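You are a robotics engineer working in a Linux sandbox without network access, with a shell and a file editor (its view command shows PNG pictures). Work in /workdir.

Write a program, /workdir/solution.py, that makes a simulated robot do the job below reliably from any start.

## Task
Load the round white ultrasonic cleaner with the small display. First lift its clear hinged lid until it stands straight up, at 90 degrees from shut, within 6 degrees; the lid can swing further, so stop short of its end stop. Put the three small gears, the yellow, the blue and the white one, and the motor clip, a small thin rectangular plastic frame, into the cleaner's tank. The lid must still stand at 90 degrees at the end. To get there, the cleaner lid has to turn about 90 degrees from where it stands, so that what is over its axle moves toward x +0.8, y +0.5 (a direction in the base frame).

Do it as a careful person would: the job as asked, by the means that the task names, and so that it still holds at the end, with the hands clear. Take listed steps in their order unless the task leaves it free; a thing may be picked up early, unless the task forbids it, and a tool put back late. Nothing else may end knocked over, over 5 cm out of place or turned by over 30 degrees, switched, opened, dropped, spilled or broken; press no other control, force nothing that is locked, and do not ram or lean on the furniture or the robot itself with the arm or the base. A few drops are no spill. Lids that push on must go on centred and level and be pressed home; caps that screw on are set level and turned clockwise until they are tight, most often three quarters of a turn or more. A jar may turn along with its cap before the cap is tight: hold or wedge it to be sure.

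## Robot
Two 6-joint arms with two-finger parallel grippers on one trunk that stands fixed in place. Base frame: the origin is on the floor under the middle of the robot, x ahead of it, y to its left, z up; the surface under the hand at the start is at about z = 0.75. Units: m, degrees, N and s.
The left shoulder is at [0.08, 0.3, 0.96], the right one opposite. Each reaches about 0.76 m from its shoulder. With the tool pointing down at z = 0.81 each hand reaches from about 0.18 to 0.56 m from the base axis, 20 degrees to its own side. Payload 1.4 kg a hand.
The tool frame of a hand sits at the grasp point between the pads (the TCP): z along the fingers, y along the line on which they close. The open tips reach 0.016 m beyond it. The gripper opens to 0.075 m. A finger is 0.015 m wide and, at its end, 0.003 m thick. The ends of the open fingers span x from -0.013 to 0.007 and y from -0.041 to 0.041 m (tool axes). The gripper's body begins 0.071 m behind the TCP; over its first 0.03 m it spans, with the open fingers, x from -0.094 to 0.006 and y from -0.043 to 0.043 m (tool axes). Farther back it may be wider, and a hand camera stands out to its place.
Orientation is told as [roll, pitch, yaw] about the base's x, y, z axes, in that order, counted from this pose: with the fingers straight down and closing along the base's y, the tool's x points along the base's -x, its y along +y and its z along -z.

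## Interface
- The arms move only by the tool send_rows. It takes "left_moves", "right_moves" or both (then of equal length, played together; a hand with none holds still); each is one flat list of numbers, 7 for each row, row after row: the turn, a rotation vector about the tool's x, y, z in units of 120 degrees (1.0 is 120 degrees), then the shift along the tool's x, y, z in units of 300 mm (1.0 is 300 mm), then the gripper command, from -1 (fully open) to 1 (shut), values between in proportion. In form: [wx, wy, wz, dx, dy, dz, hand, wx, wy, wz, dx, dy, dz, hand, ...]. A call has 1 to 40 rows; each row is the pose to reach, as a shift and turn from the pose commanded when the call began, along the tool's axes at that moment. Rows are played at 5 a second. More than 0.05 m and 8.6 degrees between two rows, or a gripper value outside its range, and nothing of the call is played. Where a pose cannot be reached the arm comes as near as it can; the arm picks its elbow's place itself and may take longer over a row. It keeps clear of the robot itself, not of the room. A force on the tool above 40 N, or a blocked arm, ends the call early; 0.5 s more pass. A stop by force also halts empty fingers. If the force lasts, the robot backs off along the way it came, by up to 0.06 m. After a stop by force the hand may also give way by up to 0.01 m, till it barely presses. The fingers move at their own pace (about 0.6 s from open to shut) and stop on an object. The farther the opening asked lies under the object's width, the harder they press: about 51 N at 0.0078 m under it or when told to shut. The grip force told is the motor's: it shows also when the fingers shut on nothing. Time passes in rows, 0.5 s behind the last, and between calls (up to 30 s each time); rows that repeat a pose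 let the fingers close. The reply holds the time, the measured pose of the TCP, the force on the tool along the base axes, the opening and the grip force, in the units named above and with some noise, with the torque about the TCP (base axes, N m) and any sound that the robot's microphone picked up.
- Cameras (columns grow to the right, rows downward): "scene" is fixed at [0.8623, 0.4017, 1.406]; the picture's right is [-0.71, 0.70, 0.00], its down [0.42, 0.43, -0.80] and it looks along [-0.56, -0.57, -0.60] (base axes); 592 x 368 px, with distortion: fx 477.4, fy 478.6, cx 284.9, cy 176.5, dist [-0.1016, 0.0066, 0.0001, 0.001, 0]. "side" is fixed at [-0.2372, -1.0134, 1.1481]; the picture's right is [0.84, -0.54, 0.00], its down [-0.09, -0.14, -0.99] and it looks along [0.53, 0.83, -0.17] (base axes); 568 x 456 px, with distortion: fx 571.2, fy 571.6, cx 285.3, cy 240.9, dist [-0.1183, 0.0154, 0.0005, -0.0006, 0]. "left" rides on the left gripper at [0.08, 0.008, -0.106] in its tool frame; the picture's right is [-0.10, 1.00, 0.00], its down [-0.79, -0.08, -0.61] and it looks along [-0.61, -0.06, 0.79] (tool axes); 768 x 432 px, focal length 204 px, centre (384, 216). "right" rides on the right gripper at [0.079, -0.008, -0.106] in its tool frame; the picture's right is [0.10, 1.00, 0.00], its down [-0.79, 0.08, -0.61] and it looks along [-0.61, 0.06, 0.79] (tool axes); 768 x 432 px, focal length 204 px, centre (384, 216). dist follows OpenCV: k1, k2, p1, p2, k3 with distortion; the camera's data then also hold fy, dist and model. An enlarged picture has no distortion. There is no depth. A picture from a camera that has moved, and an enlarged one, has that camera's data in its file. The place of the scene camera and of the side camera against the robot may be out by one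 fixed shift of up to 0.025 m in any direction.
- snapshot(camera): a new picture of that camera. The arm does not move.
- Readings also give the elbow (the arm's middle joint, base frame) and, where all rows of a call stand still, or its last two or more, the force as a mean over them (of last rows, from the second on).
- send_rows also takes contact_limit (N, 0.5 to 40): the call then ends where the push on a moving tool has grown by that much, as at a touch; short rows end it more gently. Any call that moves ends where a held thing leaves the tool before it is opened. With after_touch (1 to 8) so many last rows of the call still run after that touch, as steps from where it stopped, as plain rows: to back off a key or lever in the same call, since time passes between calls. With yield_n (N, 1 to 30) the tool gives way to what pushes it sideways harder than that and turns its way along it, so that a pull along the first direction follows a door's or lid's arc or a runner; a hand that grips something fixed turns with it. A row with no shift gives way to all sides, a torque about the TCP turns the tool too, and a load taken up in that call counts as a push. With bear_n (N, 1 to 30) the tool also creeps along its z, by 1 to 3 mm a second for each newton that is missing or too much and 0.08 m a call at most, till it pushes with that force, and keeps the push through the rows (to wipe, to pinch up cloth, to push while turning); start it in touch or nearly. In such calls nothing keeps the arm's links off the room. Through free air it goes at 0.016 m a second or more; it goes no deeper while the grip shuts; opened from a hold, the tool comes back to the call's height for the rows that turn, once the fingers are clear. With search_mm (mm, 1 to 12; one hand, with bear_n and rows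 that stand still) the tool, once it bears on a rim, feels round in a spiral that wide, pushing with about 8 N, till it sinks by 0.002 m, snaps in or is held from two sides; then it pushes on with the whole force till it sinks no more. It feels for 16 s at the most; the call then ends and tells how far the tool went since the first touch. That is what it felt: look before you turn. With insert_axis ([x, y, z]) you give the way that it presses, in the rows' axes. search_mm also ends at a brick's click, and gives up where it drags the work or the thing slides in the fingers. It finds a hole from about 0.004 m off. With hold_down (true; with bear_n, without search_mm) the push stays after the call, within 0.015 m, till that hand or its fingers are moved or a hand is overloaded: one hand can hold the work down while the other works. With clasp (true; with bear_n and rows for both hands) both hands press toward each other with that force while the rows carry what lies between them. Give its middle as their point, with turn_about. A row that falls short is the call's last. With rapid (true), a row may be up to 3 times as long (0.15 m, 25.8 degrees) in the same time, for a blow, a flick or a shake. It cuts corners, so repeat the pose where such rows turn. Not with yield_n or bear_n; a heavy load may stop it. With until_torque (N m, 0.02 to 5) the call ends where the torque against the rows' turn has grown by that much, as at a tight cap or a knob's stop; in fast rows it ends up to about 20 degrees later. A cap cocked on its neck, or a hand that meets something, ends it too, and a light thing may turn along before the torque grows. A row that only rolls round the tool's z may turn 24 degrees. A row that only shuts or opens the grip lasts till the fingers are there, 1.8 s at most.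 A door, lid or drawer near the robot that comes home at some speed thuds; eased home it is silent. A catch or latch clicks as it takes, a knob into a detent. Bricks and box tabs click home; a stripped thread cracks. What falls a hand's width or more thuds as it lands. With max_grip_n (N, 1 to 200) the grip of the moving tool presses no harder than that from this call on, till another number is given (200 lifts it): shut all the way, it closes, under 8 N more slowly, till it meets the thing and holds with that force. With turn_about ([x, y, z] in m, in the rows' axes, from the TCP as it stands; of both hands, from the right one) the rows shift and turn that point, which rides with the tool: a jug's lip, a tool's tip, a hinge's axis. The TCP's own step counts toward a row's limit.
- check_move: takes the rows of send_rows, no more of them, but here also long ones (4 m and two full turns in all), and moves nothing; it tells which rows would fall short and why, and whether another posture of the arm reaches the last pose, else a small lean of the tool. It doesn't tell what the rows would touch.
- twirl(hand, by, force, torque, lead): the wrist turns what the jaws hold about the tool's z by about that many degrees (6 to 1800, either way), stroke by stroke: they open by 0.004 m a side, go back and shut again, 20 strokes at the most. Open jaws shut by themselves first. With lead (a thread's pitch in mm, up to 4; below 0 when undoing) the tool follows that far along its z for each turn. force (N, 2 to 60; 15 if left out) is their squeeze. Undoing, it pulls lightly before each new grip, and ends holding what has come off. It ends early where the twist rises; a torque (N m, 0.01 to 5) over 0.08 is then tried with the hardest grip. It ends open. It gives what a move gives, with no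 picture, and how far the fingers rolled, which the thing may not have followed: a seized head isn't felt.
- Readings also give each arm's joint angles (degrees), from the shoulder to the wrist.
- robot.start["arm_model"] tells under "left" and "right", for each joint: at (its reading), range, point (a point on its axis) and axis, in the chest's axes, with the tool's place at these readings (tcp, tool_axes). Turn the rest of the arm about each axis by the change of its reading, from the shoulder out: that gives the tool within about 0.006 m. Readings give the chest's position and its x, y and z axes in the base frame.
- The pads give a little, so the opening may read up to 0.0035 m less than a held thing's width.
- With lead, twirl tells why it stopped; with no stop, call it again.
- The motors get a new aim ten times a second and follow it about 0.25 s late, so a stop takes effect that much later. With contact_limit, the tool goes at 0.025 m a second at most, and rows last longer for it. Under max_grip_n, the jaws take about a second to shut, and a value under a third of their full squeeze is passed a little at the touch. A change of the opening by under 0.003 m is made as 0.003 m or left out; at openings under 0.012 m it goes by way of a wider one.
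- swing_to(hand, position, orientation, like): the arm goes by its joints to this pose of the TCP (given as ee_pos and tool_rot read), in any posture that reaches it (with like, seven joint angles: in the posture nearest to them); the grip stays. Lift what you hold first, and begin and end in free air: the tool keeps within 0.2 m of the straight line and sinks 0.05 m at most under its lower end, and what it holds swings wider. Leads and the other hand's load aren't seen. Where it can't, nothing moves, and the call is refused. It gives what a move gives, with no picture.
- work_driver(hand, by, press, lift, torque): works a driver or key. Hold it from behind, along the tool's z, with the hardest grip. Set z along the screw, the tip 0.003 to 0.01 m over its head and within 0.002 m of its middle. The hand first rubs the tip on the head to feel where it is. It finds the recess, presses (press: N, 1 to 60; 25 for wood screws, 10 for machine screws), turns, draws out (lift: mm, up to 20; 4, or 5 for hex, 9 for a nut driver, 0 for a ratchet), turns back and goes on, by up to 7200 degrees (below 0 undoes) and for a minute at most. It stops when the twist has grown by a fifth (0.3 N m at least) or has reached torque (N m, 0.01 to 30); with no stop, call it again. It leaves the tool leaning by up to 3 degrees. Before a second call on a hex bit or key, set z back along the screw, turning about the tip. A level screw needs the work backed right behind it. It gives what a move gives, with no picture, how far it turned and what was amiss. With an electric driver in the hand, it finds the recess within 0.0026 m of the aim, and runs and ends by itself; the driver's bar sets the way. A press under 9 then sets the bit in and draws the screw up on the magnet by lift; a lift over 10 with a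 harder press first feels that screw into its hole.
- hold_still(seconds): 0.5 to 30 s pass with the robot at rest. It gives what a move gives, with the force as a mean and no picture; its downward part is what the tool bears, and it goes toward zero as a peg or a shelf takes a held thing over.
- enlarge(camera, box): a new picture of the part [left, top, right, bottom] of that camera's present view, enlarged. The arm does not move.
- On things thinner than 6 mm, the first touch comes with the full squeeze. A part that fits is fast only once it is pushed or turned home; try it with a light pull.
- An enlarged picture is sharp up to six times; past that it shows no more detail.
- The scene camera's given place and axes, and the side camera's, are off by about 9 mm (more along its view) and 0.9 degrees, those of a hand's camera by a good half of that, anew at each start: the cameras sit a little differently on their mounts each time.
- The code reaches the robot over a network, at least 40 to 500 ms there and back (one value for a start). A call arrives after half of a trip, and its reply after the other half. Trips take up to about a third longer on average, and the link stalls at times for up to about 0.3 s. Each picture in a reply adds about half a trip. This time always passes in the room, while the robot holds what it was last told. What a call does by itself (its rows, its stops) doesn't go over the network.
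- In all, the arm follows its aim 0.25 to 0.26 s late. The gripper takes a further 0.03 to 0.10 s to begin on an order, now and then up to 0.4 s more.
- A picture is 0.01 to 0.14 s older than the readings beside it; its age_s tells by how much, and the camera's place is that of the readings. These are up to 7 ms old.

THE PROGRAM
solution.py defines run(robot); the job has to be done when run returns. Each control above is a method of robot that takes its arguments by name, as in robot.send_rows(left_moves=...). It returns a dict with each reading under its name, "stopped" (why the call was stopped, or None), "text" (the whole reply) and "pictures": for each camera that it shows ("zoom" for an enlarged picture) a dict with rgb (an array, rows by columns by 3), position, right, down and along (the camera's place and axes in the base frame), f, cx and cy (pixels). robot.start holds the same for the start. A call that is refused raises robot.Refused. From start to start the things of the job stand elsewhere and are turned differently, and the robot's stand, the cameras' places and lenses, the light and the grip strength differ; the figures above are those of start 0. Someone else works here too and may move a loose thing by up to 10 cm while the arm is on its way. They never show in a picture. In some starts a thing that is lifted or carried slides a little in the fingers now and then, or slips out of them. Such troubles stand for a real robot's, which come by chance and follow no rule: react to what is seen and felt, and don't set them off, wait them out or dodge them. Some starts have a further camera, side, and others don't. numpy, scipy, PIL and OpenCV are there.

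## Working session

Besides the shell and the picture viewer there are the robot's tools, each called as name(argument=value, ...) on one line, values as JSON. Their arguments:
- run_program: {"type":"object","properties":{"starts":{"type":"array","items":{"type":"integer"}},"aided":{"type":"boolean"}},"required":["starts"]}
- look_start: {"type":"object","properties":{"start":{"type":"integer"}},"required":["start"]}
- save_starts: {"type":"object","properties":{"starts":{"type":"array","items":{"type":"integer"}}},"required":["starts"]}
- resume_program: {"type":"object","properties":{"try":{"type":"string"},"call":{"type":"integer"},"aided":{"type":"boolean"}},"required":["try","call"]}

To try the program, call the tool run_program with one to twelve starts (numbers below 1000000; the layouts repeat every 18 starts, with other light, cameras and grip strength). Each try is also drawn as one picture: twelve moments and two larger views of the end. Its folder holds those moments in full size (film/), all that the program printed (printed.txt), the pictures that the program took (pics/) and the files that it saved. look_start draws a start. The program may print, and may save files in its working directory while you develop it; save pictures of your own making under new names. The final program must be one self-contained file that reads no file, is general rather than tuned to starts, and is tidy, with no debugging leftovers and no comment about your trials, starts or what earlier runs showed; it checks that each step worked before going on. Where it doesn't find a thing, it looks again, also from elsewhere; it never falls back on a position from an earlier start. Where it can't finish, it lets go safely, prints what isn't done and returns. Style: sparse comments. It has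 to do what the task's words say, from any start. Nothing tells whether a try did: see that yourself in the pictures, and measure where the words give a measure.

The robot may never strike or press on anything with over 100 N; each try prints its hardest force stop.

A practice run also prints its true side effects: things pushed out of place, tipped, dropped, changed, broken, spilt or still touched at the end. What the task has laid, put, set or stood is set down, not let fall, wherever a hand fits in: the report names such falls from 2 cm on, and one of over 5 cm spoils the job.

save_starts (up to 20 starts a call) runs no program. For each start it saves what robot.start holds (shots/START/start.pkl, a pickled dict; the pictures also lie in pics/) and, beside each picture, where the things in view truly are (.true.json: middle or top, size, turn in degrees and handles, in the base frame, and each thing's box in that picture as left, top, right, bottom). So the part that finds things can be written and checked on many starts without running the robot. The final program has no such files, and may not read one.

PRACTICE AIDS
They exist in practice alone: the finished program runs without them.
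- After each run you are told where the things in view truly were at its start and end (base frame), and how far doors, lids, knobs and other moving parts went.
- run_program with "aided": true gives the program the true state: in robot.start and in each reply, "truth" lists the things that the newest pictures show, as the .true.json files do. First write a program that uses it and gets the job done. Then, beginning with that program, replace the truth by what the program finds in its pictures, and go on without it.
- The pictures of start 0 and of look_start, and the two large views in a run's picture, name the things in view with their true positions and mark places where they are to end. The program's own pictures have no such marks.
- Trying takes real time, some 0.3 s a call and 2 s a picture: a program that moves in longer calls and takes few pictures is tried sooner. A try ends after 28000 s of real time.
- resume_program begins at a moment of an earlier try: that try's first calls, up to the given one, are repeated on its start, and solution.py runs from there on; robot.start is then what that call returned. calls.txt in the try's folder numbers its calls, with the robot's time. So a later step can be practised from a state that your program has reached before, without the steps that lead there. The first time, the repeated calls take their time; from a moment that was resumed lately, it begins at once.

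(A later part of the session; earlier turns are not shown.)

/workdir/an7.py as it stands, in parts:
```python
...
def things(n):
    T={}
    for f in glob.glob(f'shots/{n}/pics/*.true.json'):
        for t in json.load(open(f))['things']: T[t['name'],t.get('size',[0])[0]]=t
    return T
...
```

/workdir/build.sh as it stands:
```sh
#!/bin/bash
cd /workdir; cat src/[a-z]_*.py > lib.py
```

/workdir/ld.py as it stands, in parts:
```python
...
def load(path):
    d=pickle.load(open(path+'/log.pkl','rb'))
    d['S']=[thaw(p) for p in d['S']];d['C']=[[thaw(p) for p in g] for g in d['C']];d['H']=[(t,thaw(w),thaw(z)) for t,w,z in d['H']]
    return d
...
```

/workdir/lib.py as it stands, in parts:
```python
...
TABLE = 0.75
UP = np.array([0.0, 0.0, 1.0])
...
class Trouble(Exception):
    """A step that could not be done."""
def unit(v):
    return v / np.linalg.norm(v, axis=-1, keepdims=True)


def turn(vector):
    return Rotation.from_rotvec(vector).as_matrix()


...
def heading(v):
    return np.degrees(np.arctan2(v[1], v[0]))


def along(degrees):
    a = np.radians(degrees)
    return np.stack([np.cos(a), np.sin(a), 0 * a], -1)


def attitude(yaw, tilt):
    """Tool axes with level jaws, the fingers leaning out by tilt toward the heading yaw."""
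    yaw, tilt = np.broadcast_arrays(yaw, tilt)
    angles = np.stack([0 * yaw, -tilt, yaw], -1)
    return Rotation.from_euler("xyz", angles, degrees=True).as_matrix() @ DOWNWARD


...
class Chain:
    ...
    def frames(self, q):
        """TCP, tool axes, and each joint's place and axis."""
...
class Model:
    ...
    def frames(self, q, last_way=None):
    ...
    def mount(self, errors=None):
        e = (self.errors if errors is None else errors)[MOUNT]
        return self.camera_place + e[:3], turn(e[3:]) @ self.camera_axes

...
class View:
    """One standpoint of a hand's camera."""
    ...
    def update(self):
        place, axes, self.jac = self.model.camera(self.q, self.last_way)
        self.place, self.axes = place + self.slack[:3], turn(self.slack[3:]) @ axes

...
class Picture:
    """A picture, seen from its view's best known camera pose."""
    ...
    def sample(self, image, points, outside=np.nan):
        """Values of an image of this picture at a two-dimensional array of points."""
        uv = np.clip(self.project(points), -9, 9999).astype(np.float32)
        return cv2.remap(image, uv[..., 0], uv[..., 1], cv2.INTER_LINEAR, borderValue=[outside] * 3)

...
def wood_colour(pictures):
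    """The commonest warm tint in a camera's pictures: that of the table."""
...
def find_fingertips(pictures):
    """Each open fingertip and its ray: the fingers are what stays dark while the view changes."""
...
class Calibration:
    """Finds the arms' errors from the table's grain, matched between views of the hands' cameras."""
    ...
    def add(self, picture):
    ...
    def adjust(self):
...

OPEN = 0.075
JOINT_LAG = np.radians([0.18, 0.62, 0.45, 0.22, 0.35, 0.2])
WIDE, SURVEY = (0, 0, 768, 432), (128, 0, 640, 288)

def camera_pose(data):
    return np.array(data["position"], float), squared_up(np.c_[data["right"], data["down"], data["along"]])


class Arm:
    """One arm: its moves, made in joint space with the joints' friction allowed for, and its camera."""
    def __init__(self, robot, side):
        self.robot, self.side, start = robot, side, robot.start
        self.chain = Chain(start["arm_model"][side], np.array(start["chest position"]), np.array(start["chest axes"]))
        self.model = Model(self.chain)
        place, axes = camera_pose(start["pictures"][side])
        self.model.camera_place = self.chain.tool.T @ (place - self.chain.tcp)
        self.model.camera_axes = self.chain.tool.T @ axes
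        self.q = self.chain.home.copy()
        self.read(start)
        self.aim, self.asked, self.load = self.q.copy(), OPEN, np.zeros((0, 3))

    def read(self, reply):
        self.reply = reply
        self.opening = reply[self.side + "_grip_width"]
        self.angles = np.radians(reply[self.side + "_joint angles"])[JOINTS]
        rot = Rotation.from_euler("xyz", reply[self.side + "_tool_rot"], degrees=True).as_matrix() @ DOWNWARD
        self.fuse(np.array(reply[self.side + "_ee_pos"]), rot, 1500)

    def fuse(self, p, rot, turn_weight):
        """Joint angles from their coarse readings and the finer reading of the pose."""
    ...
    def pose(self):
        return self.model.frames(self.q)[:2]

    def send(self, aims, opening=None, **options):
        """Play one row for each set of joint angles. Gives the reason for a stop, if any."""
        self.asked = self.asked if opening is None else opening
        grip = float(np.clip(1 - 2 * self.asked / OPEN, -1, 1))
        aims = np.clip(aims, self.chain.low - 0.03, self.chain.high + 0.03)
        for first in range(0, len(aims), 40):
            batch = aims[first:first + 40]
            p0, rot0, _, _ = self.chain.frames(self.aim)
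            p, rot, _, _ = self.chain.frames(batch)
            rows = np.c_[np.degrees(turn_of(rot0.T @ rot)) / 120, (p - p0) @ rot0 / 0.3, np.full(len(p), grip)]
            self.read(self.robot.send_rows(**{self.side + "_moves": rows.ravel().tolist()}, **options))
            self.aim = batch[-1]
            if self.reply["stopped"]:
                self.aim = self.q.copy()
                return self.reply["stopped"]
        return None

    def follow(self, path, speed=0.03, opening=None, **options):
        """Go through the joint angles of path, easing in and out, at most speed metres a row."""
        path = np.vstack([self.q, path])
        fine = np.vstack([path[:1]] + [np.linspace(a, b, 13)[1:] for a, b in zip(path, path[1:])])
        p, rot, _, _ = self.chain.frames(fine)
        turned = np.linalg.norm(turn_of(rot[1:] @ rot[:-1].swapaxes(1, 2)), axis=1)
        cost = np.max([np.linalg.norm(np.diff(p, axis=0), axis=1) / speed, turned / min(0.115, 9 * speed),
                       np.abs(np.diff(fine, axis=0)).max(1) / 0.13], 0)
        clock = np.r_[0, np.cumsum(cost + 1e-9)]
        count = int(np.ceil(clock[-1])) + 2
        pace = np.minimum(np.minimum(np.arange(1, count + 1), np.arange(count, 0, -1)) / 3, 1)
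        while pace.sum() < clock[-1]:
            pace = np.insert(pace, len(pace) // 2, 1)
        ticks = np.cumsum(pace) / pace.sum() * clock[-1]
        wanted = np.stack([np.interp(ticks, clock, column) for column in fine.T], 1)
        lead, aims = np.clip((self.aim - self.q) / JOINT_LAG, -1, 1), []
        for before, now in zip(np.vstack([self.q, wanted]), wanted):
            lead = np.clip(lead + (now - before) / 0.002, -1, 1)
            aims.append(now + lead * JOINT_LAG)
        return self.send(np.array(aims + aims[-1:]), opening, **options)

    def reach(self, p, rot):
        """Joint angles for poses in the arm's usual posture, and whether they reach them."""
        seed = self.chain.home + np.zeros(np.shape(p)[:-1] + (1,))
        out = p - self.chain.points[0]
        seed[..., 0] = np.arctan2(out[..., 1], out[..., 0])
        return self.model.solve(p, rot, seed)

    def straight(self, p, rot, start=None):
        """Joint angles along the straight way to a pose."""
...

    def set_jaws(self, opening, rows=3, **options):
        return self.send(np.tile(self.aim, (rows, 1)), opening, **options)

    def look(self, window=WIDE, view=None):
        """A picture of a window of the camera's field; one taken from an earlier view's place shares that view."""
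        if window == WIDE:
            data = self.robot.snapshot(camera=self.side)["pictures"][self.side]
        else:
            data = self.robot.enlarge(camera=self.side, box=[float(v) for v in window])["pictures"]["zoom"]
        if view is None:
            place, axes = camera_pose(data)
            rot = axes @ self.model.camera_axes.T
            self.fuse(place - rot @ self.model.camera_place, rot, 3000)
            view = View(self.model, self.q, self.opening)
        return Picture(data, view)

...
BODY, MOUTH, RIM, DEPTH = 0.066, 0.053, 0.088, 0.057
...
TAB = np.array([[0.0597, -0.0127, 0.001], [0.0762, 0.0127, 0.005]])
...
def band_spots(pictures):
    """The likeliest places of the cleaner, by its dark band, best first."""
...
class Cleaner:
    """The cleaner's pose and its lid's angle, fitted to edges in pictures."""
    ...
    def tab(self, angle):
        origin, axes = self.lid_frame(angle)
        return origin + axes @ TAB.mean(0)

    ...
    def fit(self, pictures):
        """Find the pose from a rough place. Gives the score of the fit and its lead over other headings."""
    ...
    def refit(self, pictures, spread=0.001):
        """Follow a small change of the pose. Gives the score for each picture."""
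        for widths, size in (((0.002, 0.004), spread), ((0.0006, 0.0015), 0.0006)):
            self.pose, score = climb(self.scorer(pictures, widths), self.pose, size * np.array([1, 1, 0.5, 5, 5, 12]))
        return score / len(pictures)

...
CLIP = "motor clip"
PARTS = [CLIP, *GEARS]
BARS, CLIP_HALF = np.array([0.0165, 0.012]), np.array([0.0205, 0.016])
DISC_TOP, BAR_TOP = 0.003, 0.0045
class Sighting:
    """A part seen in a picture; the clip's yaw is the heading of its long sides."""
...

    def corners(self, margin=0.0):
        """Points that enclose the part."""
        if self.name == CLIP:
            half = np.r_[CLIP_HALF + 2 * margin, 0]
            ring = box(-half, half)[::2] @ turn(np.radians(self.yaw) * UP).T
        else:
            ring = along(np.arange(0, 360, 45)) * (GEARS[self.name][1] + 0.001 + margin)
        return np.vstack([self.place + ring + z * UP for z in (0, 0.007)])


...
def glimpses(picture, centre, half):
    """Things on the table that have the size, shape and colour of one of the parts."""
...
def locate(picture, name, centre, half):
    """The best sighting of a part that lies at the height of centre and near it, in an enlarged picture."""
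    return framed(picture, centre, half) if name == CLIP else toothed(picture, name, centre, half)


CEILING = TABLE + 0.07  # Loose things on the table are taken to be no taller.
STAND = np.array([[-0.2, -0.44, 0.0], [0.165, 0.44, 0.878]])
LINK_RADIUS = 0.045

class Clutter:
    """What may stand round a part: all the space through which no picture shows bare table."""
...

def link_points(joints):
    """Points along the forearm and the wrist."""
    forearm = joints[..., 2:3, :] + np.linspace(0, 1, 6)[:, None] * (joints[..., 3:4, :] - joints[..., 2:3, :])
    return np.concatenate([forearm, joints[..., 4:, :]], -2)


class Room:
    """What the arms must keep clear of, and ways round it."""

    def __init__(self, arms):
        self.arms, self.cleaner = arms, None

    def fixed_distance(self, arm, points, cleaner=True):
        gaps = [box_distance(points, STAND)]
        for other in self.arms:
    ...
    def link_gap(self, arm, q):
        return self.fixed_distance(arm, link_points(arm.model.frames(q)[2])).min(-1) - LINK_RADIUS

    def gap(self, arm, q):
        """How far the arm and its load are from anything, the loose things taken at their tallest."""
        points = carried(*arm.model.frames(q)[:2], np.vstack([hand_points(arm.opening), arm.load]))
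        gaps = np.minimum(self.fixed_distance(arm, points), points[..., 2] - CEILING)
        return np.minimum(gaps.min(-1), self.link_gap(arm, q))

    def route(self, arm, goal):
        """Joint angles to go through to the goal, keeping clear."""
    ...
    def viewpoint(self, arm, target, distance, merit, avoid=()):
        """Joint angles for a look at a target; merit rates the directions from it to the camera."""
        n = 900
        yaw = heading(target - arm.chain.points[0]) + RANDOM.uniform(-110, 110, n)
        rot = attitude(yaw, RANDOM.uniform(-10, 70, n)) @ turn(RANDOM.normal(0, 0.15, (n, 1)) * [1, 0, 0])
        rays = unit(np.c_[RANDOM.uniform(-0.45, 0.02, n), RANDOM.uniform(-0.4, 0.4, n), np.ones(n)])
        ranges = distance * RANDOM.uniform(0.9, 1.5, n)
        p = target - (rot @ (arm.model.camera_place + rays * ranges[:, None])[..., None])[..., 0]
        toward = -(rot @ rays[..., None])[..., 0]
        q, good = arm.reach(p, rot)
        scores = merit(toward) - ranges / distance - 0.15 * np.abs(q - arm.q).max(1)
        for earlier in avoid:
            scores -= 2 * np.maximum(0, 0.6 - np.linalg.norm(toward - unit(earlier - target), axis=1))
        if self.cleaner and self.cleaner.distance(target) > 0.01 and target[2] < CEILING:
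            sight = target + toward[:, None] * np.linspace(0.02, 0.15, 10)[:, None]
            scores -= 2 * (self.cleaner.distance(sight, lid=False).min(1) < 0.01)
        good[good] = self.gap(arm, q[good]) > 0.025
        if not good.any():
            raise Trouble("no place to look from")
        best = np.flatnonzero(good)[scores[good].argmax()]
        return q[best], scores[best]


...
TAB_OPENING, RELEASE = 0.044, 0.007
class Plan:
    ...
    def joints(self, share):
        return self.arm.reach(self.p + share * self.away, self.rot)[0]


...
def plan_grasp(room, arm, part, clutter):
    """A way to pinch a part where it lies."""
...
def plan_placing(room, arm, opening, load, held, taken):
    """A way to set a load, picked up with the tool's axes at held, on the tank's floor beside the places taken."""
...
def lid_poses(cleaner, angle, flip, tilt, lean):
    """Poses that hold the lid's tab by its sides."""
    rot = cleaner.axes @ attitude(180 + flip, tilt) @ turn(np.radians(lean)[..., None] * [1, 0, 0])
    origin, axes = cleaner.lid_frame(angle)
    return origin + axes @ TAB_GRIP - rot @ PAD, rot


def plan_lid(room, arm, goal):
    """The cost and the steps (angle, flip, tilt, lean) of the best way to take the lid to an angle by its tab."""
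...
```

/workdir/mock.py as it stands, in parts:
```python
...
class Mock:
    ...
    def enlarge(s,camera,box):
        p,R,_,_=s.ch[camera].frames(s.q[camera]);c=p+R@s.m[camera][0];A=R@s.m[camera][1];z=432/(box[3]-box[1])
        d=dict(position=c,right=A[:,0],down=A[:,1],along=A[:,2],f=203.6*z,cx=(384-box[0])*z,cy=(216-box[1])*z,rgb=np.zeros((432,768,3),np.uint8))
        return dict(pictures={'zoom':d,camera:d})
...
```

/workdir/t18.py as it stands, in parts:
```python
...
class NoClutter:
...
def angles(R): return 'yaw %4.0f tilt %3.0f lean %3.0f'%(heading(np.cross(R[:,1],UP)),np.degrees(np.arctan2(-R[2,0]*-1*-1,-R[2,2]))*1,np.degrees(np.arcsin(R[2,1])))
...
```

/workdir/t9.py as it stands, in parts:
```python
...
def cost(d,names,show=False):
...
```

View /workdir/shots/14/pics/000_scene.png

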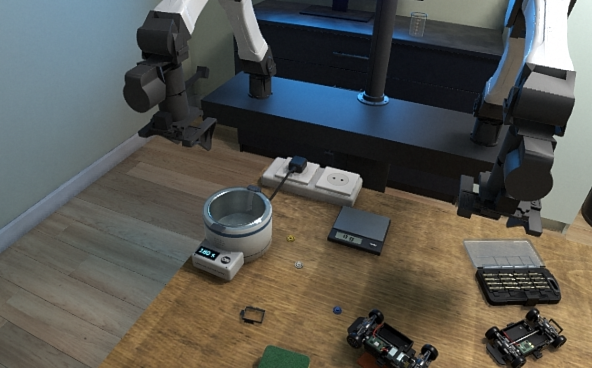

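```bash
cd /workdir
python3 - <<'E'
s=open('src/g_room.py').read()
a=s.index('def link_points');b=s.index('class Room')
s=s[:a]+'''def link_points(joints):
    """Points along the forearm, which is cranked upward at the elbow, and along the wrist."""
    shoulder, elbow, wrist = (joints[..., j:j + 1, :] for j in (1, 2, 3))
    crank = elbow + 0.06 * unit(np.cross(wrist - elbow, np.cross(UP, elbow - shoulder + wrist - shoulder)))
    return np.concatenate([elbow, crank + np.linspace(0, 1, 7)[:, None] * (wrist - crank), joints[..., 4:, :]], -2)


'''+s[b:]
s=s.replace("LINK_RADIUS = 0.045","LINK_RADIUS = 0.04")
open('src/g_room.py','w').write(s)
E
./build.sh
cat > t19.py <<'E'
exec(open('t18.py').read().split('for n in map')[0])
import lib
n=14
s=pickle.load(open(f'shots/{n}/start.pkl','rb'));T=things(n);rb=types.SimpleNamespace(start=s)
arms=[Arm(rb,'right'),Arm(rb,'left')];room=Room(arms)
print(link_points(arms[0].chain.frames(arms[0].q)[2]))
l=T['cleaner lid',0];piv=np.array(l['pivot']);u=unit((np.array(l['handles'][0])-piv)*[1,1,0])
c=Cleaner(piv+.069*u);c.pose[5]=np.radians(heading(u));room.cleaner=c;c.angle=90.
th=T['motor clip',.032];part=Sighting(CLIP,np.r_[th['centre'][:2],TABLE],1,th['yaw']+90)
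def bp(room,arm,p,rot,away,opening,gap,cost):
    q,r=arm.reach(p[:,None]+np.linspace(0,1,3)[:,None]*away[:,None],rot[:,None]);lg=room.link_gap(arm,q)
    print(len(p),r.sum(0),r.all(1).sum())
    for i in np.flatnonzero(r.all(1)&(opening>0))[::2]:print(angles(rot[i]),np.round(gap[i],3),lg[i],np.round(cost[i],1))
lib.best_plan=bp
plan_grasp(room,arms[0],part,NoClutter())
E
python3 t19.py
```

```text
[[ 0.199 -0.299  1.196]
 [ 0.216 -0.299  1.254]
 [ 0.253 -0.299  1.232]
 [ 0.291 -0.299  1.211]
 [ 0.328 -0.299  1.189]
 [ 0.366 -0.298  1.168]
 [ 0.404 -0.298  1.147]
 [ 0.441 -0.298  1.125]
 [ 0.481 -0.298  1.052]
 [ 0.442 -0.298  1.016]]
80 [80 80 80] 80
yaw   24 tilt  40 lean   0 -0.01 [-0.012  0.03   0.065] 15.3
yaw   -6 tilt  45 lean   0 0.015 [-0.007  0.032  0.069] 2.7
yaw    0 tilt  45 lean   0 0.012 [-0.007  0.031  0.064] 2.3
yaw    6 tilt  45 lean   0 -0.002 [-0.011  0.025  0.059] 6.2
yaw   12 tilt  45 lean   0 -0.017 [-0.013  0.02   0.054] 27.0
yaw   18 tilt  45 lean   0 -0.018 [-0.014  0.018  0.05 ] 28.6
yaw   24 tilt  45 lean  -0 -0.018 [-0.013  0.018  0.05 ] 28.9
yaw   30 tilt  45 lean   0 -0.018 [-0.011  0.021  0.053] 29.5
yaw   36 tilt  45 lean   0 -0.018 [-0.008  0.025  0.058] 30.2
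yaw   42 tilt  45 lean   0 -0.018 [-0.005  0.03   0.061] 31.1
yaw   48 tilt  45 lean  -0 -0.018 [-0.004  0.031  0.065] 32.2
yaw   54 tilt  45 lean   0 -0.019 [-0.012  0.032  0.071] 36.5
yaw  -12 tilt  50 lean   0 0.019 [-0.001  0.036  0.071] 3.4
yaw   -6 tilt  50 lean  -0 0.014 [-0.002  0.03   0.063] 2.8
yaw    0 tilt  50 lean   0 0.01 [-0.009  0.02   0.051] 2.4
yaw    6 tilt  50 lean   0 -0.002 [-0.015  0.011  0.04 ] 6.4
yaw   12 tilt  50 lean   0 -0.017 [-0.02   0.005  0.032] 27.5
yaw   18 tilt  50 lean  -0 -0.031 [-0.022  0.002  0.027] 62.1
yaw   24 tilt  50 lean   0 -0.031 [-0.021  0.003  0.027] 63.1
yaw   30 tilt  50 lean   0 -0.031 [-0.019  0.005  0.03 ] 63.6
yaw   36 tilt  50 lean   0 -0.031 [-0.017  0.009  0.036] 64.3
yaw   42 tilt  50 lean   0 -0.031 [-0.013  0.015  0.044] 65.2
yaw   48 tilt  50 lean  -0 -0.031 [-0.007  0.023  0.055] 66.3
yaw   54 tilt  50 lean  -0 -0.025 [-0.     0.031  0.062] 48.9
yaw   60 tilt  50 lean  -0 -0.016 [-0.     0.034  0.071] 29.7
yaw  -18 tilt  55 lean   0 0.025 [-0.001  0.04   0.077] 4.3
yaw  -12 tilt  55 lean  -0 0.019 [-0.002  0.031  0.066] 3.5
yaw   -6 tilt  55 lean   0 0.014 [-0.009  0.02   0.052] 2.9
yaw    0 tilt  55 lean   0 0.01 [-0.017  0.008  0.036] 2.5
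yaw    6 tilt  55 lean   0 -0.002 [-0.022 -0.002  0.023] 6.5
yaw   12 tilt  55 lean   0 -0.018 [-0.026 -0.008  0.013] 30.1
yaw   18 tilt  55 lean  -0 -0.031 [-0.029 -0.012  0.007] 61.2
yaw   24 tilt  55 lean  -0 -0.04 [-0.03  -0.012  0.007] 92.2
yaw   30 tilt  55 lean   0 -0.04 [-0.03  -0.011  0.009] 93.7
yaw   36 tilt  55 lean  -0 -0.037 [-0.028 -0.007  0.014] 81.0
yaw   42 tilt  55 lean   0 -0.042 [-0.021  0.     0.024] 100.0
yaw   48 tilt  55 lean   0 -0.036 [-0.012  0.011  0.037] 82.1
yaw   54 tilt  55 lean   0 -0.028 [-0.003  0.023  0.053] 56.7
yaw   60 tilt  55 lean   0 -0.018 [0.006 0.034 0.065] 33.6
yaw   66 tilt  55 lean   0 -0.016 [0.007 0.039 0.077] 28.8
```

```bash
cd /workdir
python3 - <<'E'
s=open('src/d_arm.py').read()
a=s.index('    def look(self')
s=s[:a]+'''    def look(self, window):
        """A picture of a window of the camera's field, taken at rest."""
        for _ in range(3):
            data = self.robot.enlarge(camera=self.side, box=[float(v) for v in window])["pictures"]["zoom"]
            place, axes = camera_pose(data)
            rot, before = axes @ self.model.camera_axes.T, self.q
            self.fuse(place - rot @ self.model.camera_place, rot, 3000)
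            if np.abs(self.q - before).max() < 0.002:
                break
        return Picture(data, View(self.model, self.q, self.opening))

    def look_at(self, point, radius):
        """An enlarged picture of a ball around a point, taken from the place of the last wide one."""
        local = (point - self.view.place) @ self.view.axes
        centre = np.array([384, 216]) + 204 * local[:2] / max(local[2], 0.02)
        half = np.clip(204 * radius * np.linalg.norm(local) / max(local[2], 0.02) ** 2, 36, 200) * np.array([16 / 9, 1])
        centre = np.clip(centre, half, [768, 432] - half)
        picture = self.look((*(centre - half), *(centre + half)))
        picture.view.slack = self.view.slack
        picture.view.update()
        return picture

    def drift(self, p):
        """How far the hand, near the last view, truly is from where the model puts it."""
        return self.view.slack[:3] + np.cross(self.view.slack[3:], p - self.view.place)
'''
s=s.replace("WIDE, SURVEY = (0, 0, 768, 432), (128, 0, 640, 288)","WIDE = (128, 0, 640, 288)")
s=s.replace("self.aim, self.asked, self.load = self.q.copy(), OPEN, np.zeros((0, 3))","self.aim, self.asked, self.load, self.view = self.q.copy(), OPEN, NOTHING, None")
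s=s.replace("OPEN = 0.075\n","OPEN, NOTHING = 0.075, np.zeros((0, 3))\n")
s=s.replace('''        """Play one row for each set of joint angles. Gives the reason for a stop, if any."""''','''        """Play one row for each set of joint angles."""''')
s=s.replace('''                self.aim = self.q.copy()
                return self.reply["stopped"]
        return None
''','''                self.aim, self.in_step = self.q.copy(), False
                raise Trouble("the arm was stopped: " + self.reply["stopped"])
''')
s=s.replace("        return self.send(np.array(aims + aims[-1:]), opening, **options)","        self.send(np.array(aims + aims[-1:]), opening, **options)")
s=s.replace("        return self.send(np.tile(self.aim, (rows, 1)), opening, **options)","        self.send(np.tile(self.aim, (rows, 1)), opening, **options)")
s=s.replace('''    def set_jaws(''','''    def go(self, p, rot, speed, opening=None):
        self.follow(self.straight(p, rot), speed, opening)

    def close_in(self, p, rot, back, within, press=0.0):
        """Go straight to a pose; where friction leaves the tool off it, go back a little and aim beyond."""
        bias = np.zeros(3)
        for attempt in range(5):
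            self.go(p + bias - press * UP, rot, 0.008)
            miss = p - self.pose()[0]
            miss[2] *= not press
            if np.linalg.norm(miss @ rot / within) < 1 + 0.15 * attempt:
                return
            bias += 0.6 * np.clip(miss, -0.004, 0.004)
            self.go(p + bias + back, rot, 0.012)
        raise Trouble("the hand does not get to its place")

    def set_jaws(''')
s=s.replace("        self.q = self.chain.home.copy()\n","        self.q, self.in_step = self.chain.home.copy(), True\n")
open('src/d_arm.py','w').write(s)
E
cat > src/i_job.py <<'E'


# Poses of the right hand for a first look round: x, y, z, the tilt away from the arm's base, and the roll.
ROUND = [(0.33, -0.30, 0.93, 0, 0), (0.30, -0.17, 0.95, 0, -8), (0.35, -0.03, 0.94, 5, -33), (0.40, -0.08, 0.92, 0, 47),
         (0.48, -0.16, 0.93, 12, -8), (0.57, -0.17, 0.90, 27, 55), (0.60, -0.24, 0.87, 28, 0), (0.40, -0.24, 0.90, 0, -60)]


def steep(toward):
    return 3 * np.minimum(toward[:, 2], 0.92)


class Job:
    def __init__(self, robot):
        self.arms = [Arm(robot, side) for side in ("right", "left")]
        self.room = Room(self.arms)
        self.calibration = Calibration([arm.model for arm in self.arms])
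        self.pictures, self.hints, self.doubts, self.loaded, self.last_seen = [], [], [], {}, {}

    def travel(self, arm, goal, opening=None):
        arm.follow(self.room.route(arm, goal), 0.03 if len(arm.load) else 0.04, opening)

    def note(self, picture):
        """Use a wide picture to calibrate the arm and to learn where parts may lie."""
        picture.view.update()
        self.calibration.add(picture)
        self.pictures.append(picture)
        if self.hints:
            places = np.array([[hint.place + DISC_TOP * UP + along(a) * 0.003 for a in (0, 120, 240)] + [hint.bar()]
                               for hint in self.hints])
            bare = (picture.sample(picture.wood, places) > 0.9).all(1)
            self.hints = [hint for hint, gone in zip(self.hints, bare) if not gone]
        ahead = picture.view.axes[:, 2] * [1, 1, 0]
        self.hints += glimpses(picture, picture.view.place + 0.2 * ahead, 0.25)

    def survey(self, arm):
        """Look round from fixed poses, which also calibrates the arm."""
        mirror, pictures = np.sign(-arm.chain.points[0, 1]), [arm.look(WIDE)]
        for x, y, z, tilt, roll in ROUND:
            p = np.array([x, mirror * y, z])
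            rot = turn(np.radians(mirror * roll) * -attitude(heading(p - arm.chain.points[0]), tilt)[:, 2])
            q, reached = arm.reach(p, rot @ attitude(heading(p - arm.chain.points[0]), tilt))
            if reached and self.room.gap(arm, q) > 0.025:
                self.travel(arm, q, OPEN)
                pictures.append(arm.look(WIDE))
        arm.model.wood, arm.model.tips_seen = wood_colour(pictures), find_fingertips(pictures)
        self.calibration.adjust()
        for picture in pictures:
            self.note(picture)
        arm.view = pictures[-1].view

    def look(self, arm):
        picture = arm.look(WIDE)
        self.note(picture)
        arm.view = picture.view
        return picture

    def view(self, target, distance, merit=steep, avoid=()):
        """Bring a camera to where it sees a target well, and take a wide picture. Gives the arm."""
        for arm in self.arms:
            if arm.view is None:
                self.survey(arm)
            q = self.room.viewpoint(arm, target, distance, merit, avoid)
            if q is not None:
                self.travel(arm, q)
                self.look(arm)
                return arm
        raise Trouble("no place to look from")

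    def find_cleaner(self):
        for arm in self.arms:
            if arm.view is None:
                self.survey(arm)
            for spot in band_spots(self.pictures):
                cleaner = Cleaner(spot)
                if cleaner.fit(self.pictures)[0] < 5:
                    continue
                self.room.cleaner, close = cleaner, []
                for _ in range(2):
                    viewer = self.view(spot, 0.24, lambda toward: -3 * np.abs(toward[:, 2] - 0.8), [p.view.place for p in close])
                    close.append(viewer.look_at(spot, 0.1))
                if cleaner.fit(self.pictures + close)[0] > 5 and cleaner.refit(close, 0.0005) > 15:
                    return
        raise Trouble("the cleaner is not to be seen")

    def swing_lid(self, goal):
        """Pinch the lid's tab by its sides and take it along its arc."""
        cleaner, arm = self.room.cleaner, self.arms[0]
        steps = plan_lid(self.room, arm, goal)[1]
        if steps is None:
            raise Trouble("the lid is out of reach")
        p, rot = lid_poses(cleaner, *steps[0])
        away = unit(UP - rot[:, 2])
        self.travel(arm, arm.reach(p + 0.035 * away, rot)[0], TAB_OPENING)
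        self.look(arm)
        arm.look_at(cleaner.middle, 0.1)
        drift = arm.drift(p)
        arm.close_in(p - drift, rot, 0.018 * away, [0.002, 0.003, 0.002])
        arm.look_at(p, 0.04)
        arm.set_jaws(0, 7, max_grip_n=5)
        if abs(arm.opening - 2 * TAB[1, 1]) > 0.005:
            raise Trouble("the fingers missed the lid's tab")
        shares = np.linspace(0, len(steps) - 1, 4 * len(steps))
        fine = np.stack([np.interp(shares, np.arange(len(steps)), column) for column in steps.T], 1)
        poses = [lid_poses(cleaner, *step) for step in fine[1:]]
        arm.follow(arm.reach(np.array([p for p, _ in poses]) - drift, np.array([rot for _, rot in poses]))[0], 0.008)
        cleaner.angle = goal
        arm.look_at(poses[-1][0], 0.04)
        arm.set_jaws(TAB_OPENING, 4)
        p, rot = arm.pose()
        arm.go(p + 0.035 * unit(UP - rot[:, 2]), rot, 0.012)

    def likeliest(self, name):
        """The place with the most and best glimpses of a part, and their weight."""
        hints = [hint for hint in self.hints if hint.name == name]
        if not hints:
            return None, 0
        places, weights = np.array([hint.place for hint in hints]), np.array([hint.score for hint in hints]) ** 6
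        support = (np.linalg.norm(places[:, None] - places, axis=-1) < 0.008) * weights
        total = support.sum(1) * [0.15 ** len(self.looks_in_vain(name, place)) for place in places]
        return np.average(places, 0, support[total.argmax()]), total.max()

    def looks_in_vain(self, name, spot):
        return [eye for part, place, eye in self.doubts if part == name and np.linalg.norm(place - spot) < 0.015]

    def confirm(self, arm, name, spot):
        """The part, if an enlarged picture shows it near the spot."""
        picture = arm.look_at(spot, 0.04)
        part = locate(picture, name, spot, 0.015)
        shape = max([g.score for g in glimpses(picture, part.place, 0.03)
                     if g.name == name and np.linalg.norm(g.place - part.place) < 0.005], default=0)
        if part.score + shape > (1.35 if name == CLIP else 1.0):
            part.picture, self.last_seen[name] = picture, part.place
            return part
        self.doubts.append((name, spot, picture.view.place))
        return None

    def find(self, name):
        """Look at likely places, and from new standpoints, till the part is confirmed."""
        places = [np.array([x, y, TABLE]) for x in (0.3, 0.45, 0.6, 0.72) for y in (-0.35, -0.2, -0.05, 0.1)]
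        centre = self.last_seen.get(name, self.room.cleaner.middle)
        places = [centre * [1, 1, 0] + TABLE * UP] + sorted(places, key=lambda place: np.linalg.norm(place - centre))
        for _ in range(30):
            spot, weight = self.likeliest(name)
            if weight < 0.08 and places:
                self.view(places.pop(0), 0.24)
            elif weight > 0.004:
                part = self.confirm(self.view(spot, 0.18, avoid=self.looks_in_vain(name, spot)), name, spot)
                if part:
                    return part
        raise Trouble("the " + name + " is not to be seen")

    def pick(self, part):
        """Pinch a part and lift it. Gives the plan that was followed."""
        arm, fresh = self.arms[0], [self.pictures[-1], part.picture]
        plan = plan_grasp(self.room, arm, part, Clutter(part, self.pictures, fresh, self.room.cleaner))
        if plan is None:
            raise Trouble("the " + part.name + " is out of reach")
        self.travel(arm, plan.joints(1), plan.opening)
        slant = np.degrees(np.arccos(-plan.rot[2, 2]))
        arm.go(plan.p + np.interp(slant, [15, 45], [0.4, 1]) * plan.away, plan.rot, 0.025)
        self.look(arm)
        seen = self.confirm(arm, part.name, part.place)
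        if seen is None or np.linalg.norm(seen.place - part.place) > 0.006:
            raise Trouble("the " + part.name + " has been moved")
        p = plan.p + seen.place - part.place - arm.drift(plan.p)
        arm.close_in(p, plan.rot, 0.2 * plan.away, [0.002, 0.003, 0.003], press=0.005)
        arm.look_at(seen.place, 0.04)
        arm.set_jaws(0, 7, max_grip_n=12)
        arm.look_at(seen.place, 0.04)
        if arm.opening < 0.01:
            raise Trouble("the fingers missed the " + part.name)
        arm.load = (seen.corners() - arm.drift(plan.p) - p) @ plan.rot
        arm.go(p + plan.away, plan.rot, 0.02)
        return plan

    def place(self, name, grasp):
        arm, cleaner = grasp.arm, self.room.cleaner
        plan = plan_placing(self.room, arm, arm.opening, arm.load, grasp.rot, self.loaded.values())
        if plan is None:
            raise Trouble("the tank is out of reach")
        self.travel(arm, plan.joints(1))
        self.look(arm)
        arm.look_at(cleaner.middle, 0.08)
        p = plan.p - arm.drift(plan.p)
        arm.go(p, plan.rot, 0.012)
        arm.look_at(cleaner.middle, 0.08)
        arm.set_jaws(plan.opening, 3)
        self.loaded[name], arm.load = plan.p + plan.rot @ arm.load.mean(0), NOTHING
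        arm.go(p + plan.away, plan.rot, 0.02)

    def run(self):
        self.find_cleaner()
        self.swing_lid(90)
        for name in PARTS:
            self.place(name, self.pick(self.find(name)))


def run(robot):
    Job(robot).run()
E
python3 - <<'E'
s=open('/workdir/src/f_parts.py').read()
s=s.replace('''    def corners(self''','''    def bar(self):
        """A point on the part itself."""
        return self.place + (BAR_TOP * UP + BARS[1] * along(self.yaw + 90) if self.name == CLIP else DISC_TOP * UP)

    def corners(self''')
open('/workdir/src/f_parts.py','w').write(s)
s=open('/workdir/src/g_room.py').read()
s=s.replace('''        if not good.any():
            raise Trouble("no place to look from")
        best = np.flatnonzero(good)[scores[good].argmax()]
        return q[best], scores[best]
''','''        return q[good][scores[good].argmax()] if good.any() else None
''')
open('/workdir/src/g_room.py','w').write(s)
E
cat > dev.py <<'E'


import pickle, types, time
np.set_printoptions(precision=1, suppress=True, linewidth=200)
def freeze(p):
    v=p.view
    return dict(jpg=cv2.imencode('.png',p.rgb)[1],k=p.k,place=v.place,axes=v.axes,q=v.q,opening=v.opening,mount=v.model.mount(),links=v.links,nominal=(v.model.camera_place,v.model.camera_axes),wood=getattr(v.model,'wood',None),slack=v.slack)
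def thaw(d):
    p=Picture.__new__(Picture);p.rgb=cv2.imdecode(d['jpg'],1);p.k=d['k']
    m=types.SimpleNamespace(mount=lambda:d['mount'],camera_place=d['nominal'][0],camera_axes=d['nominal'][1],wood=d.get('wood'))
    p.view=View.__new__(View);p.view.__dict__.update(place=d['place'],axes=d['axes'],q=d['q'],opening=d['opening'],model=m,links=d['links'],slack=d.get('slack'));return p
E
cat > trace.py <<'E'


import sys, traceback
LOG=dict(pics=[],events=[],truth={});LINES=[]
def say(*a):
    LINES.append(' '.join(str(x) for x in a))
def wrap(owner,name,after):
    old=getattr(owner,name) if not isinstance(owner,dict) else owner[name]
    def new(*a,**k):
        r=old(*a,**k);after(r,*a,**k);return r
    if isinstance(owner,dict): owner[name]=new
    else: setattr(owner,name,new)
def callers():
    f=sys._getframe(2);out=[]
    while f:
        if f.f_code.co_name not in('new','<module>','run','callers'):out.append(f.f_code.co_name)
        f=f.f_back
    return '<'.join(out[:3])
def ang(R): return 'y%.0f t%.0f l%.0f'%(heading(np.cross(R[:,1],UP)),np.degrees(np.arctan2(-R[2,0],-R[2,2])),np.degrees(np.arcsin(R[2,1])))
JOB=[None]
def cl():
    c=JOB[0].room.cleaner
    return None if c is None else (c.pose.copy(),c.angle)
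def on_look(r,arm,w): LOG['pics'].append([callers(),r,cl(),len(LINES)])
wrap(Arm,'look',on_look)
def on_read(r,arm,reply):
    for t in reply.get('truth') or []:
        if t['name'] in('spur gear','motor clip','cleaner lid','ultrasonic cleaner'): LOG['truth'][t['name'],t.get('size',[0])[0]]=t
    if reply.get('stopped'): say('  STOP',reply['stopped'],reply['text'][:300])
wrap(Arm,'read',on_read)
def on_go(r,arm,p,rot,speed,opening=None):
    say('   go',callers(),'miss',(p-arm.pose()[0])*1000,'F',arm.reply[arm.side+'_ft_force'],'w%.1f'%(arm.opening*1000),'t%.0f'%arm.reply['clock'])
wrap(Arm,'go',on_go)
wrap(Arm,'set_jaws',lambda r,arm,o,*a,**k:say('   jaws %.1f -> %.1f'%(o*1000,arm.opening*1000),arm.reply[arm.side+'_grip_force'],'N'))
wrap(Arm,'drift',lambda r,arm,p:say('   drift',r*1000,'links',arm.view.links))
wrap(Room,'route',lambda r,*a:len(r)>1 and say('   via',len(r)-1))
wrap(Job,'survey',lambda r,j,arm:say('survey',arm.side,[p.view.links for p in j.pictures],'tips',len(arm.model.tips_seen)))
wrap(Cleaner,'fit',lambda r,c,pics:say(' fit',np.array(r),c.pose[:3]*1000,np.degrees(c.pose[3:])))
wrap(Cleaner,'refit',lambda r,c,pics,*a,**k:callers().startswith('fit') or say(' refit %.0f'%r,c.pose[:3]*1000,np.degrees(c.pose[3:])))
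wrap(globals(),'locate',lambda r,pic,name,c,h:say('  locate',name,'%.2f'%r.score,r.place[:2]*1000,'off',(r.place-c)[:2]*1000,'links',JOB[0].pictures[-1].view.links))
wrap(globals(),'plan_lid',lambda r,room,arm,g:say(' lidplan',arm.side,'%.1f'%r[0],None if r[1] is None else r[1][[0,-1]].ravel()))
for nm in('plan_grasp','plan_placing'):
    wrap(globals(),nm,lambda r,room,arm,*a,nm=nm:say(' ',nm,arm.side,None if r is None else 'cost %.1f gap %.0f open %.0f %s'%(r.cost,r.gap*1000,r.opening*1000,ang(r.rot))))
wrap(Job,'swing_lid',lambda r,j,*a:say('LID true',LOG['truth'].get(('cleaner lid',0),{}).get('now')))
_init=Trouble.__init__
def _t(self,*a): say('TROUBLE',*a,callers());_init(self,*a)
Trouble.__init__=_t
_ji=Job.__init__
def _j(self,robot): JOB[0]=self;_ji(self,robot)
Job.__init__=_j
_run=run
def run(robot):
    t=time.process_time()
    try: _run(robot)
    except Exception: print(traceback.format_exc()[-1500:]);say(traceback.format_exc())
    finally:
        j=JOB[0];print('clock %.0f cpu %.0f pics %d'%(max(a.reply['clock'] for a in j.arms),time.process_time()-t,len(LOG['pics'])),[l[:90] for l in LINES if l.startswith(('TROUBLE','  STOP'))])
        for e in LOG['pics']: e[1]=freeze(e[1])
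        LOG['errors']=[a.model.errors for a in j.arms];LOG['cleaner']=cl()
        pickle.dump(LOG,open('log.pkl','wb'));open('trace.txt','w').write('\n'.join(LINES)+'\n')
E
cat > mk.sh <<'E'
#!/bin/bash
cd /workdir; ./build.sh; cat lib.py dev.py trace.py $1 > solution.py; python3 -m py_compile solution.py
E
chmod +x mk.sh; mv trace.py tracer.py; sed -i 's/trace.py/tracer.py/' mk.sh
cat > ex5.py <<'E'
def _r(self):
    self.find_cleaner()
    self.swing_lid(90)
    c=self.room.cleaner;h=c.axes[:,1];u=c.axes[:,0];tab=c.tab(90.)
    for merit in (lambda t:3*np.abs(t@h)+t[:,2],lambda t:3*t[:,2],lambda t:2*t@u):
        arm=self.view(tab-.04*UP,.2,merit);arm.look_at(tab-.05*UP,.1)
    for name in PARTS:
        self.place(name, self.pick(self.find(name)))
        arm=self.view(c.middle-DEPTH*UP,.22,lambda t:6*t[:,2]);arm.look_at(c.middle-DEPTH*UP,.055)
Job.run=_r
E
./mk.sh ex5.py; python3 - <<'E'
import os;os.chdir('/workdir')
import pickle,types
from lib import *
s=pickle.load(open('shots/0/start.pkl','rb'));j=Job(types.SimpleNamespace(start=s));a=j.arms[0]
for x,y,z,tilt,roll in ROUND:
    p=np.array([x,y,z]);R=attitude(heading(p-a.chain.points[0]),tilt);R=turn(np.radians(roll)*-R[:,2])@R
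    q,ok=a.reach(p,R);print(ok,np.degrees(q).round(),j.room.gap(a,q).round(3),heading(-R[:,0]).round(),len(j.room.route(a,q)));a.q=q
E
```

```text
True [ -0.  10. 105.  65.  90.   0.] 0.094 -0.0 1
True [ 27.  10. 100.  70.  90.   7.] 0.114 20.0 1
True [40. 32. 72. 71. 90. 30.] 0.102 10.0 1
True [ 37.  38.  67.  75.  90. -43.] 0.084 80.0 1
True [18. 38. 64. 66. 90.  7.] 0.092 10.0 1
True [ 19.  40.  71.  41.  92. -51.] 0.049 72.0 1
True [ 6. 48. 62. 41. 90.  0.] 0.033 6.0 1
True [ 4. 23. 94. 62. 90. 54.] 0.064 -50.0 1
```

```bash
cd /workdir
python3 - <<'E'
s=open('src/g_room.py').read()
s=s.replace('''        gaps = np.minimum(self.fixed_distance(arm, points), points[..., 2] - CEILING)
''','''        ceiling = CEILING if self.cleaner else TABLE + RIM + 0.01
        gaps = np.minimum(self.fixed_distance(arm, points), points[..., 2] - ceiling)
''')
open('src/g_room.py','w').write(s)
s=open('src/i_job.py').read()
s=s.replace("(0.57, -0.17, 0.90, 27, 55), (0.60, -0.24, 0.87, 28, 0)","(0.58, -0.17, 0.905, 27, 55), (0.61, -0.24, 0.895, 30, 0)")
s=s.replace('''            rot = turn(np.radians(mirror * roll) * -attitude(heading(p - arm.chain.points[0]), tilt)[:, 2])
            q, reached = arm.reach(p, rot @ attitude(heading(p - arm.chain.points[0]), tilt))
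''','''            rot = attitude(heading(p - arm.chain.points[0]), tilt) @ turn(np.radians(-mirror * roll) * UP)
            q, reached = arm.reach(p, rot)
''')
s=s.replace("if reached and self.room.gap(arm, q) > 0.025:","if reached and self.room.gap(arm, q) > 0.02:")
open('src/i_job.py','w').write(s)
E
./mk.sh ex5.py; python3 - <<'E'
import pickle,types
from lib import *
s=pickle.load(open('shots/0/start.pkl','rb'));j=Job(types.SimpleNamespace(start=s));a=j.arms[0]
for x,y,z,tilt,roll in ROUND:
    p=np.array([x,y,z]);R=attitude(heading(p-a.chain.points[0]),tilt)@turn(np.radians(-roll)*UP)
    q,ok=a.reach(p,R);print(ok,np.degrees(q).round(),j.room.gap(a,q).round(3),heading(-R[:,0]).round(),len(j.room.route(a,q)));a.q=q
E
cd /workdir; timeout 300 python3 mock.py 1 2>&1 | tail -20
```

```text
True [ -0.  10. 105.  65.  90.   0.] 0.066 -0.0 1
True [ 27.  10. 100.  70.  90.   7.] 0.086 20.0 1
True [40. 32. 72. 71. 90. 30.] 0.074 10.0 1
True [ 37.  38.  67.  75.  90. -43.] 0.056 80.0 1
True [18. 38. 64. 66. 90.  7.] 0.064 10.0 1
True [ 18.  42.  66.  44.  92. -51.] 0.026 72.0 1
True [ 6. 48. 56. 44. 90.  0.] 0.03 6.0 1
True [ 4. 23. 94. 62. 90. 54.] 0.036 -50.0 1
Traceback (most recent call last):
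  File "solution.py", line 1396, in run
    try: _run(robot)
         ~~~~^^^^^^^
  File "solution.py", line 1331, in run
    Job(robot).run()
    ~~~~~~~~~~~~~~^^
  File "solution.py", line 1404, in _r
    self.find_cleaner()
    ~~~~~~~~~~~~~~~~~^^
  File "solution.py", line 1215, in find_cleaner
    raise Trouble("the cleaner is not to be seen")
<run_path>.Trouble: the cleaner is not to be seen

clock 35 cpu 20 pics 18 ['TROUBLE the cleaner is not to be seen find_cleaner<_r']
```

run_program(starts=[1], aided=true)

```text
start 1: the program ran to its end; ended at 24 s after 17 calls; force stops 0; side effects: none; picture: runs/008_start1/film.png
truly, at the start (base frame, m): cleaner lid middle [0.448, 0.08, 0.842], turned to -0.0 degrees (shut 0.0, open 105.0); spur gear middle [0.602, -0.134, 0.753], turned -150.0 degrees; ultrasonic cleaner middle [0.439, 0.066, 0.794], turned -35.0 degrees; spur gear middle [0.409, -0.153, 0.753], turned -167.0 degrees; spur gear middle [0.532, -0.216, 0.753], turned -43.0 degrees; motor clip middle [0.447, -0.242, 0.753], turned 117.0 degrees; sponge middle [0.371, -0.279, 0.762]; running chassis front left wheel middle [0.48, -0.292, 0.79], turned to 0.0 degrees (shut 0.0, open 360.0); car power switch middle [0.502, -0.314, 0.8], slid to 0.0 (shut 0.0, open 0.008); running chassis middle [0.527, -0.321, 0.791], turned 25.0 degrees; running chassis front right wheel middle [0.534, -0.267, 0.79], turned to 0.0 degrees (shut 0.0, open 360.0); running chassis pinion gear middle [0.53, -0.355, 0.79], turned to 0.0 degrees (shut 0.0, open 360.0); running chassis rear left wheel middle [0.52, -0.377, 0.79], turned to 0.0 degrees (shut 0.0, open 360.0); running chassis drive gear middle [0.537, -0.342, 0.791], turned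 to 0.0 degrees (shut 0.0, open 360.0); pit stand middle [0.527, -0.322, 0.765], turned 25.0 degrees; running chassis rear right wheel middle [0.574, -0.352, 0.79], turned to 0.0 degrees (shut 0.0, open 360.0)
truly, at the end (base frame, m): cleaner lid middle [0.448, 0.08, 0.842], turned to -0.0 degrees (shut 0.0, open 105.0); spur gear middle [0.602, -0.134, 0.753], turned -150.0 degrees; ultrasonic cleaner middle [0.439, 0.066, 0.794], turned -35.0 degrees; spur gear middle [0.409, -0.153, 0.753], turned -167.0 degrees; spur gear middle [0.532, -0.216, 0.753], turned -43.0 degrees; motor clip middle [0.447, -0.242, 0.753], turned 117.0 degrees; running chassis front left wheel middle [0.48, -0.292, 0.79], turned to 0.0 degrees (shut 0.0, open 360.0); sponge middle [0.371, -0.279, 0.762]; car power switch middle [0.502, -0.314, 0.8], slid to 0.0 (shut 0.0, open 0.008); running chassis front right wheel middle [0.534, -0.267, 0.79], turned to 0.0 degrees (shut 0.0, open 360.0); running chassis middle [0.527, -0.321, 0.791], turned 25.0 degrees; running chassis drive gear middle [0.537, -0.342, 0.791], turned to 0.0 degrees (shut 0.0, open 360.0); pit stand middle [0.527, -0.322, 0.765], turned 25.0 degrees; running chassis pinion gear middle [0.53, -0.355, 0.79], turned to 0.0 degrees (shut 0.0, open 360.0); running chassis rear left wheel middle [0.52, -0.377, 0.79], turned to 0.0 degrees (shut 0.0, open 360.0); ultrasonic cleaner cord middle [0.528, 0.133, 0.779]
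truly, parts that move: cleaner lid turns from 0 (shut) to 105 (open) degrees: -0 at the start, -0 to -0 on the way, -0 at the end; running chassis front left wheel turns from 0 (shut) to 360 (open) degrees: 0 at the start, 0 to 0 on the way, 0 at the end; car power switch slides from 0 (shut) to 8 (open) mm: 0 at the start, 0 to 0 on the way, 0 at the end; running chassis front right wheel turns from 0 (shut) to 360 (open) degrees: 0 at the start, 0 to 0 on the way, 0 at the end; running chassis pinion gear turns from 0 (shut) to 360 (open) degrees: 0 at the start, 0 to 0 on the way, 0 at the end; running chassis rear left wheel turns from 0 (shut) to 360 (open) degrees: 0 at the start, 0 to 0 on the way, 0 at the end; running chassis drive gear turns from 0 (shut) to 360 (open) degrees: 0 at the start, 0 to 0 on the way, 0 at the end; running chassis rear right wheel turns from 0 (shut) to 360 (open) degrees: 0 at the start, 0 to 0 on the way, 0 at the end
y: _run(robot)
         ~~~~^^^^^^^
  File "solution.py", line 1331, in run
    Job(robot).run()
    ~~~~~~~~~~~~~~^^
  File "solution.py", line 1404, in _r
    self.find_cleaner()
    ~~~~~~~~~~~~~~~~~^^
  File "solution.py", line 1211, in find_cleaner
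    viewer = self.view(spot, 0.24, lambda toward: -3 * np.abs(toward[:, 2] - 0.8), [p.view.place for p in close])
  File "solution.py", line 1194, in view
    q = self.room.viewpoint(arm, target, distance, merit, avoid)
  File "solution.py", line 1002, in viewpoint
    if self.cleaner and self.cleaner.distance(target) > 0.01 and target[2] < CEILING:
                        ~~~~~~~~~~~~~~~~~~~~~^^^^^^^^
  File "solution.py", line 732, in distance
    return np.min(gaps, 0)
           ~~~~~~^^^^^^^^^
    return _wrapreduction(a, np.minimum, 'min', axis, None, out,
                          keepdims=keepdims, initial=initial, where=where)
    return ufunc.reduce(obj, axis, dtype, out, **passkwargs)
           ~~~~~~~~~~~~^^^^^^^^^^^^^^^^^^^^^^^^^^^^^^^^^^^^^
ValueError: setting an array element with a sequence. The requested array has an inhomogeneous shape after 1 dimensions. The detected shape was (5,) + inhomogeneous part.

clock 24 cpu 16 pics 9 []
```

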